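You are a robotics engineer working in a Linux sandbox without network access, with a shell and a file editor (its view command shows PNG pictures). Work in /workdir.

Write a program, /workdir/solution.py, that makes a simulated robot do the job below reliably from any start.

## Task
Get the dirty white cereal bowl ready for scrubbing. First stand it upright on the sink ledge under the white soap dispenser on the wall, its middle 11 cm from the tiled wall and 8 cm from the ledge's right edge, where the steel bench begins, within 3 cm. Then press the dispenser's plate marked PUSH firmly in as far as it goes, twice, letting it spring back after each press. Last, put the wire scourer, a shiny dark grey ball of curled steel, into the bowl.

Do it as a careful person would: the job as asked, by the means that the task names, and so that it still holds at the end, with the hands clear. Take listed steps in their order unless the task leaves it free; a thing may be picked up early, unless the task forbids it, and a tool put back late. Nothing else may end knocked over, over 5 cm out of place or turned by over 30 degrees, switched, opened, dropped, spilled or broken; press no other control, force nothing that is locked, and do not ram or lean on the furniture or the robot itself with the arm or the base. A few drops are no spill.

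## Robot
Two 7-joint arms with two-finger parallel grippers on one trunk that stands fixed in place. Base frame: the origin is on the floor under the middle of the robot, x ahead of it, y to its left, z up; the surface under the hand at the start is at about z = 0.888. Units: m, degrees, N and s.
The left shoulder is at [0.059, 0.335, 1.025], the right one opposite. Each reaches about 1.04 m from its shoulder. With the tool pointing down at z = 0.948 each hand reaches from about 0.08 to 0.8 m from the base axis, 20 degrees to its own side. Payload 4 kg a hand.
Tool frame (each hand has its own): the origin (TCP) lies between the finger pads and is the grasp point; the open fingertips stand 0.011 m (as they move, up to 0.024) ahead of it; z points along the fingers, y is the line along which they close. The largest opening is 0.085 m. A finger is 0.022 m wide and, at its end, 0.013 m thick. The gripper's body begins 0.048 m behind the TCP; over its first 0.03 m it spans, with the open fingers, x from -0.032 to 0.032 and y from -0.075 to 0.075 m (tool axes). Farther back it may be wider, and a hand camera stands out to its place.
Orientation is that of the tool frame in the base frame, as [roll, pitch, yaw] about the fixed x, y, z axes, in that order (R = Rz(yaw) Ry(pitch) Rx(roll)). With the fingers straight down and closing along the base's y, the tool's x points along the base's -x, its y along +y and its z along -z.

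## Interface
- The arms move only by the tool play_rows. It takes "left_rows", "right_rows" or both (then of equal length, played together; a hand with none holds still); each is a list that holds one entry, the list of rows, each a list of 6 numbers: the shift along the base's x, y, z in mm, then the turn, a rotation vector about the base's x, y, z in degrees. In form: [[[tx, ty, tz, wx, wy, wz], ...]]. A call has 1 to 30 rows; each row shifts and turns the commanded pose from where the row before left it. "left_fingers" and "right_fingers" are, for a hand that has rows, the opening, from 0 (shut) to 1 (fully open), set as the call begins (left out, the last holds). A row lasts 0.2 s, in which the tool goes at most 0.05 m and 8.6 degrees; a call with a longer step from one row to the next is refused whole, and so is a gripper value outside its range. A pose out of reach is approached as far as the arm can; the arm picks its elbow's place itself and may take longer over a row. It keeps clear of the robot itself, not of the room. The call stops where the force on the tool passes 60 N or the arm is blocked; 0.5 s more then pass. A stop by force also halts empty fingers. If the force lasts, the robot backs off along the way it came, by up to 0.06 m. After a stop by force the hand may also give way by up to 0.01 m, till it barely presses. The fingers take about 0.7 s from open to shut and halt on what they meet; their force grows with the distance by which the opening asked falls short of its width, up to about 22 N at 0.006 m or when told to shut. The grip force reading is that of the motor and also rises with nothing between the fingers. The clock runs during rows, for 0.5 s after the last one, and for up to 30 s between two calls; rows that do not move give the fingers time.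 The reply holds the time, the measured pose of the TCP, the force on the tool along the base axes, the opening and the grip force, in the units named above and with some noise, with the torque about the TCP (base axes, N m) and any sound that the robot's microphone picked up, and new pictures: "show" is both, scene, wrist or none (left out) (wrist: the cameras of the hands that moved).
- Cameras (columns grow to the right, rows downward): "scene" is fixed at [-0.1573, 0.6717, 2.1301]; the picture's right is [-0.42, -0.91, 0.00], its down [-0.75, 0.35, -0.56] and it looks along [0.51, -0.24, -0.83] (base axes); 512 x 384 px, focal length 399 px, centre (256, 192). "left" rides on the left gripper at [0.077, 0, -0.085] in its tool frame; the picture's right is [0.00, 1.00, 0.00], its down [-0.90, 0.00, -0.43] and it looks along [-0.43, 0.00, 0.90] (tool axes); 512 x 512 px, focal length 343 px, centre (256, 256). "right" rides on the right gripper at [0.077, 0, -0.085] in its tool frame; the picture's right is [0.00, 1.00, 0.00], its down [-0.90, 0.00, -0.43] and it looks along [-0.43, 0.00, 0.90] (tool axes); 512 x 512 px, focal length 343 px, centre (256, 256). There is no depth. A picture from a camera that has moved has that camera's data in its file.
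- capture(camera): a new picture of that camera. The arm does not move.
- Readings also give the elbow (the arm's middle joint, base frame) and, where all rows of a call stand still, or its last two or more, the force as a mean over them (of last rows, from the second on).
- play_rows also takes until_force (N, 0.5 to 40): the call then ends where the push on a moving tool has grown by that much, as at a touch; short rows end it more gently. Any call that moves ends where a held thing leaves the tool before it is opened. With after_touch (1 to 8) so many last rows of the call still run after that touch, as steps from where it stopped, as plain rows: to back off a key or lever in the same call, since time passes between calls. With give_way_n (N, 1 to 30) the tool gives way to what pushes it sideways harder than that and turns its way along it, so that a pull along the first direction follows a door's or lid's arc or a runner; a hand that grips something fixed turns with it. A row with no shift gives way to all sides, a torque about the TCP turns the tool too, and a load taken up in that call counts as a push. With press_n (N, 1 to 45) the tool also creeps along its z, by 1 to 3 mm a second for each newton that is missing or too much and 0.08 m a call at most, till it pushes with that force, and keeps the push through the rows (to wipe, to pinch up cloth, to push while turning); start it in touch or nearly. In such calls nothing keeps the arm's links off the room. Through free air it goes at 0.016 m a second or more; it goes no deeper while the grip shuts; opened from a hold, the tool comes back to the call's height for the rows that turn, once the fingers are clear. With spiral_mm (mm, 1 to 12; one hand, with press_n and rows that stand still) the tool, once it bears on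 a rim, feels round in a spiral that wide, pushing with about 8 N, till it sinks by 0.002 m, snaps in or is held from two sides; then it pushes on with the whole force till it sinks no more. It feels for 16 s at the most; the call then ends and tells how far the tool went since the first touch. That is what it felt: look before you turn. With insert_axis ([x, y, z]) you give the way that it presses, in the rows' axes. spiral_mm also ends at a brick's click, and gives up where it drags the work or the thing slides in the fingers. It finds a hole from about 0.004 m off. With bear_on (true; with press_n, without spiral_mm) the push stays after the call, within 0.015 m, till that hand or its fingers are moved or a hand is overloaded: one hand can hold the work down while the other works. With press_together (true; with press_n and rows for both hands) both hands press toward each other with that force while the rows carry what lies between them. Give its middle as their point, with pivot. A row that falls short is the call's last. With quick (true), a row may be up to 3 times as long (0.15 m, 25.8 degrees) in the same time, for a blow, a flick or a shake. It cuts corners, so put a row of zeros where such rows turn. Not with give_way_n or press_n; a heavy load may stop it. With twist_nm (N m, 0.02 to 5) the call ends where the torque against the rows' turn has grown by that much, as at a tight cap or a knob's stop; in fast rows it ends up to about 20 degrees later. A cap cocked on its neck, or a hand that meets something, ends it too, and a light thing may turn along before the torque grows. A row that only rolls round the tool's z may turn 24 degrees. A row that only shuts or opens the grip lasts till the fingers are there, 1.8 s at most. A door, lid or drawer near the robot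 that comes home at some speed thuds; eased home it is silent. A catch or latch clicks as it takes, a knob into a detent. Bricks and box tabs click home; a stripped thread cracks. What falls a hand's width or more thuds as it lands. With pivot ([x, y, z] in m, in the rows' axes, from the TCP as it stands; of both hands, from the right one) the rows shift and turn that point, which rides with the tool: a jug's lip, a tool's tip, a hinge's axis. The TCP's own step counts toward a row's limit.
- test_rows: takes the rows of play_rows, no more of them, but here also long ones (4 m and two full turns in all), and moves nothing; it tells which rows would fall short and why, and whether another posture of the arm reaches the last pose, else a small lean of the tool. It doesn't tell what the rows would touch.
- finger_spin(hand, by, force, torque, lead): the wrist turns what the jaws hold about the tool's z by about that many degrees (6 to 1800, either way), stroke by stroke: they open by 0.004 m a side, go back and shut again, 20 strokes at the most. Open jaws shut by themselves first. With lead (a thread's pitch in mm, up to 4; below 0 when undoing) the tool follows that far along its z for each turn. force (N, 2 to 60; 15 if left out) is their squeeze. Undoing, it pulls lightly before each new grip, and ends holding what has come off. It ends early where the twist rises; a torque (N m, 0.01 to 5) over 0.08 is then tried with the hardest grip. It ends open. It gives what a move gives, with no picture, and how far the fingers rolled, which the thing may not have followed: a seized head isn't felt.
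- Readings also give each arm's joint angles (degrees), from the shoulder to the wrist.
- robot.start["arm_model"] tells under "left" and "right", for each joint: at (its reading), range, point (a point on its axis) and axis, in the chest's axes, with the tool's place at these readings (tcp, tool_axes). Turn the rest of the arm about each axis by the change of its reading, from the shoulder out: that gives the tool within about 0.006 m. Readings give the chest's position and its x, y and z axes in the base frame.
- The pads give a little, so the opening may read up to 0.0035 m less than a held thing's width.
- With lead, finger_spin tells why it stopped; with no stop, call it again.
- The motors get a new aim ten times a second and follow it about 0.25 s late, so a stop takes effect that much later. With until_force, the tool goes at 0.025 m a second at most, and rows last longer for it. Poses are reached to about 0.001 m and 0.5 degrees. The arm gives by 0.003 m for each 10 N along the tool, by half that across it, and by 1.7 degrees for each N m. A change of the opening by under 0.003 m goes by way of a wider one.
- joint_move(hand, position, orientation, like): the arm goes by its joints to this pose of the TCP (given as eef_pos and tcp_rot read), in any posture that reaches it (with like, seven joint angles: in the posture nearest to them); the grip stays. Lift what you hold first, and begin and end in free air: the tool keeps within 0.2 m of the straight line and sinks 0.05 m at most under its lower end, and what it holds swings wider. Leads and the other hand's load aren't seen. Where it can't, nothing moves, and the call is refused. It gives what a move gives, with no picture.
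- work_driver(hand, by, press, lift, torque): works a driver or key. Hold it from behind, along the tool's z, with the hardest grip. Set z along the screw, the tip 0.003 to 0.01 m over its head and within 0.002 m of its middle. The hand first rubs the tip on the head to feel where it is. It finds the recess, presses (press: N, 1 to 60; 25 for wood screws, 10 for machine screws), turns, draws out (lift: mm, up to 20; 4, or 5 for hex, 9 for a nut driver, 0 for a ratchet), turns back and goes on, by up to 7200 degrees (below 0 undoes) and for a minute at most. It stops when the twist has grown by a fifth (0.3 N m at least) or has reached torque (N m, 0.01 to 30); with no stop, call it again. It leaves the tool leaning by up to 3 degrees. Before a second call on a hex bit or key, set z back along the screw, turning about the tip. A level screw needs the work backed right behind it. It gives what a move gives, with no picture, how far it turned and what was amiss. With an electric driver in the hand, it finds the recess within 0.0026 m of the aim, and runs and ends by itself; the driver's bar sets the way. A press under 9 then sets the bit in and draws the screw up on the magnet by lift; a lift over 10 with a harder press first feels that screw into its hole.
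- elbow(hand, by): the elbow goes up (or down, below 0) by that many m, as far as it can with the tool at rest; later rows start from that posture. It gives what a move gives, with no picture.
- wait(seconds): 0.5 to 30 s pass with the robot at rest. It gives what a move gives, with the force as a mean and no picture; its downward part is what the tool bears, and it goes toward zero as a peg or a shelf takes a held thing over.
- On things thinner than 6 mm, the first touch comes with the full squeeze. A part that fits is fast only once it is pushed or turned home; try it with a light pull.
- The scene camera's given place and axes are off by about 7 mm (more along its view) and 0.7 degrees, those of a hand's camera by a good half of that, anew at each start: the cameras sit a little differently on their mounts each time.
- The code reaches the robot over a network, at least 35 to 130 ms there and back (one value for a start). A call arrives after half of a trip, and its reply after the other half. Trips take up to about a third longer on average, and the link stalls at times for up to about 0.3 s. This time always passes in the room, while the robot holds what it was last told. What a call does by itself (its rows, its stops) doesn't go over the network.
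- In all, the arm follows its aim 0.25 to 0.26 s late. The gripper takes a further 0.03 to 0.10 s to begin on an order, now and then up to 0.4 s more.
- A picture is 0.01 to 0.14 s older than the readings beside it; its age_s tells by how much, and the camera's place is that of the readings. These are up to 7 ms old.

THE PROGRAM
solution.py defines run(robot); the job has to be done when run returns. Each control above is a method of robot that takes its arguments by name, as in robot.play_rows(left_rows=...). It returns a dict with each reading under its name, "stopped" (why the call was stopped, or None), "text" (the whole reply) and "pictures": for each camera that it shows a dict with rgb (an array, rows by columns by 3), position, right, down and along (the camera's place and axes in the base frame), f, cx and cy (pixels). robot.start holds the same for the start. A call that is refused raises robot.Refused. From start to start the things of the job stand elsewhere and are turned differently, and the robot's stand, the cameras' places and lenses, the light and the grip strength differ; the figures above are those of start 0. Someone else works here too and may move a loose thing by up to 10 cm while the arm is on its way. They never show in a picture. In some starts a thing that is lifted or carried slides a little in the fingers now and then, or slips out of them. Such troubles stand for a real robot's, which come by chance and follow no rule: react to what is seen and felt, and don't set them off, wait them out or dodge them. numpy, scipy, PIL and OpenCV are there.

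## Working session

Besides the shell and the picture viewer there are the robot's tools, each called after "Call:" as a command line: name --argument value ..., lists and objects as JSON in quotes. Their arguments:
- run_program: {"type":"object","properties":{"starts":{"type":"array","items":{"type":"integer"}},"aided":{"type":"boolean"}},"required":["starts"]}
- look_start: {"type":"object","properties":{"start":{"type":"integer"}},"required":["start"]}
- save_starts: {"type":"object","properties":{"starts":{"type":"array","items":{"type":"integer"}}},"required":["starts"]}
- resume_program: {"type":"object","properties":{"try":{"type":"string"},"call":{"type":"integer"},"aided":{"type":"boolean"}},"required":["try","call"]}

Start 0 reads:
time_s: 0.0
left_eef_pos: [0.3478, 0.4175, 1.28]
left_tcp_rot: [180.0, 0.0, 180.0]
left_wrist_force: [-0.7, -0.1, 0.8]
left_wrist_torque: [0.0, -0.02, 0.02]
left_opening: 0.0851
left_grip_force: 0.1
left_joint angles: [-14.5, 2.9, 3.0, 59.8, -0.2, 117.4, -162.6]
left_elbow: [0.0779, 0.342, 1.4461]
right_eef_pos: [0.3738, -0.3353, 1.1294]
right_tcp_rot: [180.0, 0.0, -180.0]
right_wrist_force: [-1.0, -0.8, -0.4]
right_wrist_torque: [0.0, 0.01, -0.01]
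right_opening: 0.0853
right_grip_force: 0.0
right_joint angles: [-70.3, 25.2, -101.7, 89.8, 24.8, 95.1, 149.8]
right_elbow: [0.1043, -0.4976, 1.4079]
chest position: [-0.0003, 0.0, 1.0247]
chest axes: [[1.0, 0.0, 0.0], [0.0, 1.0, 0.0], [0.0, 0.0, 1.0]]
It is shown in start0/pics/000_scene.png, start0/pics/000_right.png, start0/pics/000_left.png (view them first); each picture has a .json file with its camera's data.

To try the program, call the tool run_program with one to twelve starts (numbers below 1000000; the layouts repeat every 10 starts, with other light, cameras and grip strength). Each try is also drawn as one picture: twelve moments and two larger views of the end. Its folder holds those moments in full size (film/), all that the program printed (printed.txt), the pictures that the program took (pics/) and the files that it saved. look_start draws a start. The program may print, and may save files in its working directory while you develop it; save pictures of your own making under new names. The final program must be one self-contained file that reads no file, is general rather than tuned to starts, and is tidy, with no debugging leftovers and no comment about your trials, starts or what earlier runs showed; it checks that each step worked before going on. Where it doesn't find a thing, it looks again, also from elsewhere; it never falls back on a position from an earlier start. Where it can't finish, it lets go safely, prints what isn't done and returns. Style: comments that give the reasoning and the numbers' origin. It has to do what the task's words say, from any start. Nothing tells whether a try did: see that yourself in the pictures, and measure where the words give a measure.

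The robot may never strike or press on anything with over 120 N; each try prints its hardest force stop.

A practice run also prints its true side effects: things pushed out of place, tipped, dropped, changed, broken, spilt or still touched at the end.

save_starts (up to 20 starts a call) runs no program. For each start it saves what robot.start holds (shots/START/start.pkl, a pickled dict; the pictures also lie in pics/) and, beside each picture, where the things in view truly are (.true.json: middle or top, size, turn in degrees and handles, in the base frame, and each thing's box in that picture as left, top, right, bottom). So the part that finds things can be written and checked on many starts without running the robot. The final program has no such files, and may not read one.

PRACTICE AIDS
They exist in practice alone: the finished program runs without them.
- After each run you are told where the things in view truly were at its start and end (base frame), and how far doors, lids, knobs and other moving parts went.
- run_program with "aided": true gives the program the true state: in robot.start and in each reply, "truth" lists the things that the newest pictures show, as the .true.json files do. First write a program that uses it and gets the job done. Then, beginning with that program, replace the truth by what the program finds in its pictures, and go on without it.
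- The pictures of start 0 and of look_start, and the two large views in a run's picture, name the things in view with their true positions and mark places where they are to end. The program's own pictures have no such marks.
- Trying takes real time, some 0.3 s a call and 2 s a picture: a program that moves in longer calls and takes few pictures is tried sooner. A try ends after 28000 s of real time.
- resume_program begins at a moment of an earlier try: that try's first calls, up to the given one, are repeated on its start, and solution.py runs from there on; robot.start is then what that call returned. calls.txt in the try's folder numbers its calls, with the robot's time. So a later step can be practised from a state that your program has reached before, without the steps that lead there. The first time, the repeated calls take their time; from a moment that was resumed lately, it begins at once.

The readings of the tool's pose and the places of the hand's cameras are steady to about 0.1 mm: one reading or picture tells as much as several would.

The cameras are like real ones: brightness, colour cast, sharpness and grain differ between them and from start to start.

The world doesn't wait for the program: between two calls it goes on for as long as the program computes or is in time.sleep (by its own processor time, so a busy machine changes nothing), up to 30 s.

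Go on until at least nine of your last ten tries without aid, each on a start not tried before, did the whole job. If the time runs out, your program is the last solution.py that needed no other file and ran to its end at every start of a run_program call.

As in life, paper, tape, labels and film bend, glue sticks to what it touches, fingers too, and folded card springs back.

```bash
cd /workdir; ls -laR . | head -60; cat start0/pics/*.json
```

```text
.:
total 16
drwxr-xr-x  4 agent agent 4096 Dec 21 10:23 .
drwxr-xr-x 22 root  root  4096 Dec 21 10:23 ..
drwxr-xr-x  2 agent agent 4096 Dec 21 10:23 pics
drwxr-xr-x  3 agent agent 4096 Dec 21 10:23 start0

./pics:
total 8
drwxr-xr-x 2 agent agent 4096 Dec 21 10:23 .
drwxr-xr-x 4 agent agent 4096 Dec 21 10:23 ..

./start0:
total 12
drwxr-xr-x 3 agent agent 4096 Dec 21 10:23 .
drwxr-xr-x 4 agent agent 4096 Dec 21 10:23 ..
drwxr-xr-x 2 agent agent 4096 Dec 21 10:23 pics

./start0/pics:
total 972
drwxr-xr-x 2 agent agent   4096 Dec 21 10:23 .
drwxr-xr-x 3 agent agent   4096 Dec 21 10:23 ..
-rw-r--r-- 1 agent agent    191 Jan  1  1970 000_left.json
-rw-r--r-- 1 agent agent 326895 Jan  1  1970 000_left.png
-rw-r--r-- 1 agent agent    196 Jan  1  1970 000_right.json
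-rw-r--r-- 1 agent agent 320988 Jan  1  1970 000_right.png
-rw-r--r-- 1 agent agent    199 Jan  1  1970 000_scene.json
-rw-r--r-- 1 agent agent 320852 Jan  1  1970 000_scene.png
{"position": [0.2698, 0.4168, 1.3645], "right": [-0.0, 1.0, 0.0003], "down": [0.9024, -0.0001, 0.431], "along": [0.431, 0.0002, -0.9024], "f": 342.6, "cx": 256.0, "cy": 256.0, "age_s": 0.027}{"position": [0.2976, -0.3353, 1.2147], "right": [-0.0006, 1.0, 0.0002], "down": [0.9026, 0.0005, 0.4306], "along": [0.4306, 0.0005, -0.9026], "f": 342.6, "cx": 256.0, "cy": 256.0, "age_s": 0.019}{"position": [-0.1573, 0.6717, 2.1301], "right": [-0.421, -0.9071, 0.0], "down": [-0.7508, 0.3484, -0.5612], "along": [0.5091, -0.2363, -0.8277], "f": 399.1, "cx": 256.0, "cy": 192.0, "age_s": 0.089}
```

View /workdir/start0/pics/000_scene.png

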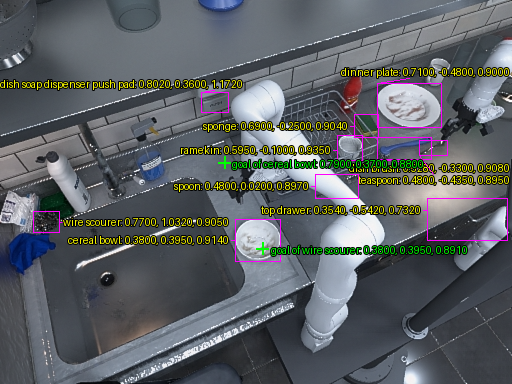

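View /workdir/start0/pics/000_right.png

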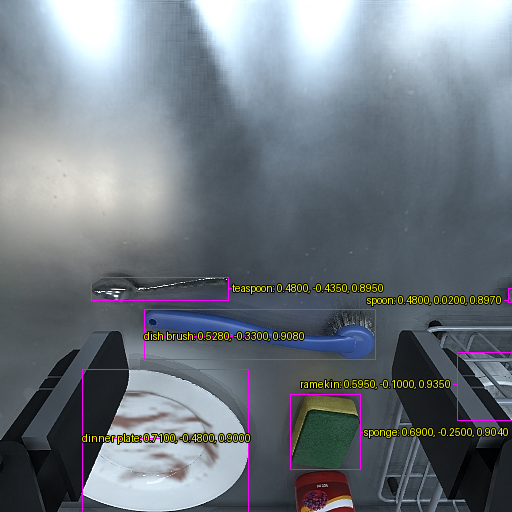

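View /workdir/start0/pics/000_left.png

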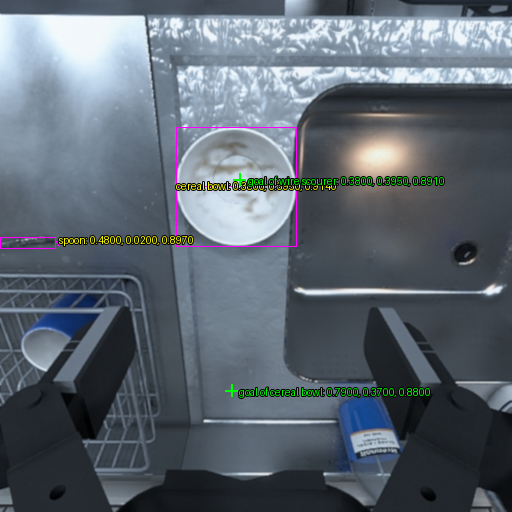

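Call:
save_starts --starts '[0,1,2,3,4,5,6,7,8,9,10,11,12,13,14,15,16,17,18,19]'

```text
shots/0: start.pkl, pics/000_scene.true.json, pics/000_right.true.json, pics/000_left.true.json
shots/1: start.pkl, pics/000_scene.true.json, pics/000_right.true.json, pics/000_left.true.json
shots/2: start.pkl, pics/000_scene.true.json, pics/000_right.true.json, pics/000_left.true.json
shots/3: start.pkl, pics/000_scene.true.json, pics/000_right.true.json, pics/000_left.true.json
shots/4: start.pkl, pics/000_scene.true.json, pics/000_right.true.json, pics/000_left.true.json
shots/5: start.pkl, pics/000_scene.true.json, pics/000_right.true.json, pics/000_left.true.json
shots/6: start.pkl, pics/000_scene.true.json, pics/000_right.true.json, pics/000_left.true.json
shots/7: start.pkl, pics/000_scene.true.json, pics/000_right.true.json, pics/000_left.true.json
shots/8: start.pkl, pics/000_scene.true.json, pics/000_right.true.json, pics/000_left.true.json
shots/9: start.pkl, pics/000_scene.true.json, pics/000_right.true.json, pics/000_left.true.json
shots/10: start.pkl, pics/000_scene.true.json, pics/000_right.true.json, pics/000_left.true.json
shots/11: start.pkl, pics/000_scene.true.json, pics/000_right.true.json, pics/000_left.true.json
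shots/12: start.pkl, pics/000_scene.true.json, pics/000_right.true.json, pics/000_left.true.json
shots/13: start.pkl, pics/000_scene.true.json, pics/000_right.true.json, pics/000_left.true.json
shots/14: start.pkl, pics/000_scene.true.json, pics/000_right.true.json, pics/000_left.true.json
shots/15: start.pkl, pics/000_scene.true.json, pics/000_right.true.json, pics/000_left.true.json
shots/16: start.pkl, pics/000_scene.true.json, pics/000_right.true.json, pics/000_left.true.json
shots/17: start.pkl, pics/000_scene.true.json, pics/000_right.true.json, pics/000_left.true.json
shots/18: start.pkl, pics/000_scene.true.json, pics/000_right.true.json, pics/000_left.true.json
shots/19: start.pkl, pics/000_scene.true.json, pics/000_right.true.json, pics/000_left.true.json
```

Call:
look_start --start 1

```text
time_s: 0.0
left_eef_pos: [0.3265, 0.4345, 1.2799]
left_tcp_rot: [-180.0, 0.0, -180.0]
left_wrist_force: [0.1, -0.3, -0.3]
left_wrist_torque: [0.02, 0.0, 0.02]
left_opening: 0.0849
left_grip_force: 0.0
left_joint angles: [-9.7, 0.6, 12.3, 62.2, -0.1, 117.3, -158.1]
left_elbow: [0.0629, 0.3371, 1.4438]
right_eef_pos: [0.3739, -0.3354, 1.1292]
right_tcp_rot: [-180.0, 0.1, 180.0]
right_wrist_force: [-0.9, -0.5, -0.3]
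right_wrist_torque: [0.02, -0.01, 0.03]
right_opening: 0.0851
right_grip_force: 0.0
right_joint angles: [104.3, -27.7, 70.1, 92.9, 26.1, 96.5, 146.7]
right_elbow: [0.1138, -0.5125, 1.3997]
chest position: [0.0001, -0.0, 1.0247]
chest axes: [[1.0, 0.0, 0.0], [0.0, 1.0, 0.0], [0.0, 0.0, 1.0]]
pictures: runs/002_start1/pics/000_scene.png, runs/002_start1/pics/000_right.png, runs/002_start1/pics/000_left.png
```

```bash
cd /workdir; ls shots/0 shots/0/pics; cat shots/0/pics/000_scene.true.json; echo; cat shots/0/pics/000_left.true.json; echo; python3 -c "
import pickle
s=pickle.load(open('shots/0/start.pkl','rb'))
for k,v in s.items():
    if k=='pictures':
        for c,p in v.items(): print(c,{a:(b.shape if a=='rgb' else b) for a,b in p.items()})
    else: print(k,v)
"; nproc; python3 -c "import cv2,scipy,numpy;print(cv2.__version__,scipy.__version__,numpy.__version__)"; pip list 2>/dev/null
```

```text
shots/0:
pics
start.pkl

shots/0/pics:
000_left.json
000_left.png
000_left.true.json
000_right.json
000_right.png
000_right.true.json
000_scene.json
000_scene.png
000_scene.true.json
{"time_s": 0.0, "things": [{"name": "cereal bowl", "centre": [0.38, 0.395, 0.914], "size": [0.15, 0.148, 0.068], "yaw": -90.0, "tilt": 0, "foot_top_z": [0.88, 0.948], "box": [235, 219, 280, 261]}, {"name": "sink ledge", "top": [0.54, 0.395, 0.88], "size": [0.14, 0.54], "yaw": -90.0}, {"name": "dish soap dispenser push pad", "centre": [0.802, 0.36, 1.172], "handles": [[0.796, 0.36, 1.17]], "moves": "slides", "axis": [1.0, 0.0, 0.0], "now": -0.0, "shut_open": [0.0, 0.012], "box": [201, 92, 228, 112]}, {"name": "wire scourer", "centre": [0.77, 1.032, 0.905], "corners": [[0.798, 1.009, 0.899], [0.795, 1.063, 0.892], [0.746, 1.064, 0.909], [0.756, 0.995, 0.901]], "top_z": 0.931, "box": [33, 211, 59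, 232]}, {"name": "dish brush", "centre": [0.528, -0.33, 0.908], "size": [0.25, 0.05, 0.039], "yaw": 86.0, "tilt": 0, "foot_top_z": [0.888, 0.927], "handles": [[0.524, -0.395, 0.901]], "box": [377, 137, 431, 159]}, {"name": "teaspoon", "centre": [0.48, -0.435, 0.895], "size": [0.14, 0.029, 0.014], "yaw": -88.0, "tilt": 0, "foot_top_z": [0.888, 0.902], "handles": [[0.479, -0.416, 0.895]], "box": [419, 140, 447, 155]}, {"name": "ramekin", "centre": [0.595, -0.1, 0.935], "size": [0.09, 0.088, 0.046], "yaw": -90.0, "tilt": 0, "foot_top_z": [0.912, 0.958], "box": [337, 135, 362, 160]}, {"name": "sponge", "centre": [0.69, -0.25, 0.904], "corners": [[0.739, -0.228, 0.891], [0.651, -0.213, 0.891], [0.641, -0.272, 0.905], [0.729, -0.287, 0.917]], "top_z": 0.92, "box": [354, 114, 378, 137]}, {"name": "spoon", "centre": [0.48, 0.02, 0.897], "size": [0.189, 0.039, 0.018], "yaw": -86.0, "tilt": 0, "foot_top_z": [0.888, 0.906], "handles": [[0.478, 0.046, 0.896]], "box": [315, 174, 358, 198]}, {"name": "dinner plate", "centre": [0.71, -0.48, 0.9], "size": [0.27, 0.266, 0.025], "yaw": -90.0, "tilt": 0, "foot_top_z": [0.888, 0.913], "box": [377, 83, 441, 127]}, {"name": "top drawer", "centre": [0.354, -0.542, 0.732], "handles": [[0.169, -0.544, 0.778], [0.169, -0.544, 0.778]], "moves": "slides", "axis": [-1.0, 0.0, 0.0], "now": 0.0, "shut_open": [0.0, 0.42], "box": [427, 198, 507, 240]}]}
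{"time_s": 0.0, "things": [{"name": "cereal bowl", "centre": [0.38, 0.395, 0.914], "size": [0.15, 0.148, 0.068], "yaw": -90.0, "tilt": 0, "foot_top_z": [0.88, 0.948], "box": [176, 127, 296, 246]}, {"name": "sink ledge", "top": [0.54, 0.395, 0.88], "size": [0.14, 0.54], "yaw": -90.0}, {"name": "dish soap dispenser push pad", "centre": [0.802, 0.36, 1.172], "handles": [[0.796, 0.36, 1.17]], "moves": "slides", "axis": [1.0, 0.0, 0.0], "now": -0.0, "shut_open": [0.0, 0.012]}, {"name": "wire scourer", "centre": [0.77, 1.032, 0.905], "corners": [[0.798, 1.009, 0.899], [0.795, 1.063, 0.892], [0.746, 1.064, 0.909], [0.756, 0.995, 0.901]], "top_z": 0.931}, {"name": "dish brush", "centre": [0.528, -0.33, 0.908], "size": [0.25, 0.05, 0.039], "yaw": 86.0, "tilt": 0, "foot_top_z": [0.888, 0.927], "handles": [[0.524, -0.395, 0.901]]}, {"name": "teaspoon", "centre": [0.48, -0.435, 0.895], "size": [0.14, 0.029, 0.014], "yaw": -88.0, "tilt": 0, "foot_top_z": [0.888, 0.902], "handles": [[0.479, -0.416, 0.895]]}, {"name": "ramekin", "centre": [0.595, -0.1, 0.935], "size": [0.09, 0.088, 0.046], "yaw": -90.0, "tilt": 0, "foot_top_z": [0.912, 0.958]}, {"name": "sponge", "centre": [0.69, -0.25, 0.904], "corners": [[0.739, -0.228, 0.891], [0.651, -0.213, 0.891], [0.641, -0.272, 0.905], [0.729, -0.287, 0.917]], "top_z": 0.92}, {"name": "spoon", "centre": [0.48, 0.02, 0.897], "size": [0.189, 0.039, 0.018], "yaw": -86.0, "tilt": 0, "foot_top_z": [0.888, 0.906], "handles": [[0.478, 0.046, 0.896]], "box": [0, 237, 55, 248]}, {"name": "dinner plate", "centre": [0.71, -0.48, 0.9], "size": [0.27, 0.266, 0.025], "yaw": -90.0, "tilt": 0, "foot_top_z": [0.888, 0.913]}, {"name": "top drawer", "centre": [0.354, -0.542, 0.732], "handles": [[0.169, -0.544, 0.778], [0.169, -0.544, 0.778]], "moves": "slides", "axis":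 [-1.0, 0.0, 0.0], "now": 0.0, "shut_open": [0.0, 0.42]}]}
stopped None
text time_s: 0.0
left_eef_pos: [0.3478, 0.4175, 1.28]
left_tcp_rot: [180.0, 0.0, 180.0]
left_wrist_force: [-0.7, -0.1, 0.8]
left_wrist_torque: [0.0, -0.02, 0.02]
left_opening: 0.0851
left_grip_force: 0.1
left_joint angles: [-14.5, 2.9, 3.0, 59.8, -0.2, 117.4, -162.6]
left_elbow: [0.0779, 0.342, 1.4461]
right_eef_pos: [0.3738, -0.3353, 1.1294]
right_tcp_rot: [180.0, 0.0, -180.0]
right_wrist_force: [-1.0, -0.8, -0.4]
right_wrist_torque: [0.0, 0.01, -0.01]
right_opening: 0.0853
right_grip_force: 0.0
right_joint angles: [-70.3, 25.2, -101.7, 89.8, 24.8, 95.1, 149.8]
right_elbow: [0.1043, -0.4976, 1.4079]
chest position: [-0.0003, 0.0, 1.0247]
chest axes: [[1.0, 0.0, 0.0], [0.0, 1.0, 0.0], [0.0, 0.0, 1.0]]
time_s 0.0
left_eef_pos [0.3478, 0.4175, 1.28]
left_tcp_rot [180.0, 0.0, 180.0]
left_wrist_force [-0.7, -0.1, 0.8]
left_wrist_torque [0.0, -0.02, 0.02]
left_opening 0.0851
left_grip_force 0.1
left_joint angles [-14.5, 2.9, 3.0, 59.8, -0.2, 117.4, -162.6]
left_elbow [0.0779, 0.342, 1.4461]
right_eef_pos [0.3738, -0.3353, 1.1294]
right_tcp_rot [180.0, 0.0, -180.0]
right_wrist_force [-1.0, -0.8, -0.4]
right_wrist_torque [0.0, 0.01, -0.01]
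right_opening 0.0853
right_grip_force 0.0
right_joint angles [-70.3, 25.2, -101.7, 89.8, 24.8, 95.1, 149.8]
right_elbow [0.1043, -0.4976, 1.4079]
chest position [-0.0003, 0.0, 1.0247]
chest axes [[1.0, 0.0, 0.0], [0.0, 1.0, 0.0], [0.0, 0.0, 1.0]]
scene {'position': array([-0.1573,  0.6717,  2.1301]), 'right': array([-0.421 , -0.9071,  0.    ]), 'down': array([-0.7508,  0.3484, -0.5612]), 'along': array([ 0.5091, -0.2363, -0.8277]), 'f': 399.1, 'cx': 256.0, 'cy': 192.0, 'age_s': 0.089, 'rgb': (384, 512, 3)}
right {'position': array([ 0.2976, -0.3353,  1.2147]), 'right': array([-6.e-04,  1.e+00,  2.e-04]), 'down': array([9.026e-01, 5.000e-04, 4.306e-01]), 'along': array([ 4.306e-01,  5.000e-04, -9.026e-01]), 'f': 342.6, 'cx': 256.0, 'cy': 256.0, 'age_s': 0.019, 'rgb': (512, 512, 3)}
left {'position': array([0.2698, 0.4168, 1.3645]), 'right': array([-0.e+00,  1.e+00,  3.e-04]), 'down': array([ 9.024e-01, -1.000e-04,  4.310e-01]), 'along': array([ 4.310e-01,  2.000e-04, -9.024e-01]), 'f': 342.6, 'cx': 256.0, 'cy': 256.0, 'age_s': 0.027, 'rgb': (512, 512, 3)}
arm_model {'left': {'at': [-14.46, 2.86, 3.0, 59.78, -0.17, 117.36, -162.62], 'range': [[-175.0, 175.0], [-126.0, 126.0], [-175.0, 175.0], [2.0, 145.0], [-175.0, 175.0], [-117.0, 117.0], [-175.0, 175.0]], 'point': [[0.06, 0.33, -0.1284], [0.0587, 0.3352, 0.0], [0.0672, 0.344, 0.2101], [0.0793, 0.3405, 0.4202], [0.2579, 0.3897, 0.516], [0.3477, 0.4177, 0.5647], [0.3478, 0.4175, 0.3973]], 'axis': [[0.0, 0.0, -1.0], [-0.2496, 0.9683, 0.0], [0.0483, 0.0125, 0.9988], [-0.3, 0.9539, 0.0026], [0.8476, 0.2653, 0.4597], [-0.2987, 0.9544, 0.0], [0.0001, 0.0, -1.0]], 'slides': [False, False, False, False, False, False, False], 'tcp': [0.3478, 0.4175, 0.2552], 'tool_axes': [[-1.0, 0.0, -0.0001], [0.0, 1.0, 0.0], [0.0001, 0.0, -1.0]]},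 'right': {'at': [-70.34, 25.23, -101.69, 89.82, 24.77, 95.11, 149.83], 'range': [[-175.0, 175.0], [-126.0, 126.0], [-175.0, 175.0], [2.0, 145.0], [-175.0, 175.0], [-117.0, 117.0], [-175.0, 175.0]], 'point': [[0.06, -0.33, -0.1284], [0.0549, -0.3318, 0.0], [0.0791, -0.4184, 0.1903], [0.1062, -0.498, 0.3833], [0.2825, -0.3887, 0.4045], [0.3736, -0.3355, 0.414], [0.3735, -0.3354, 0.2465]], 'axis': [[0.0, 0.0, 1.0], [0.9417, 0.3364, 0.0], [-0.1434, 0.4014, -0.9046], [-0.4888, 0.7661, 0.4174], [-0.861, -0.5007, -0.0892], [-0.5027, 0.8645, 0.0001], [0.0, -0.0001, 1.0]], 'slides': [False, False, False, False, False, False, False], 'tcp': [0.3735, -0.3353, 0.1045], 'tool_axes': [[-1.0, -0.0001, 0.0], [-0.0001, 1.0, 0.0001], [0.0, 0.0001, -1.0]]}}
2
4.12.0 1.16.1 2.3.5
```

```bash
cd /workdir; mkdir -p tmp; python3 -c "
import cv2,numpy as np
for k,rng in enumerate([range(0,4),range(4,8),range(8,12)]):
    ims=[cv2.resize(cv2.imread(f'shots/{i}/pics/000_scene.png'),None,fx=1.6,fy=1.6,interpolation=cv2.INTER_CUBIC) for i in rng]
    cv2.imwrite(f'tmp/sc{k}.png',np.vstack([np.hstack(ims[:2]),np.hstack(ims[2:])]))
"
```

```text
(no output)
```

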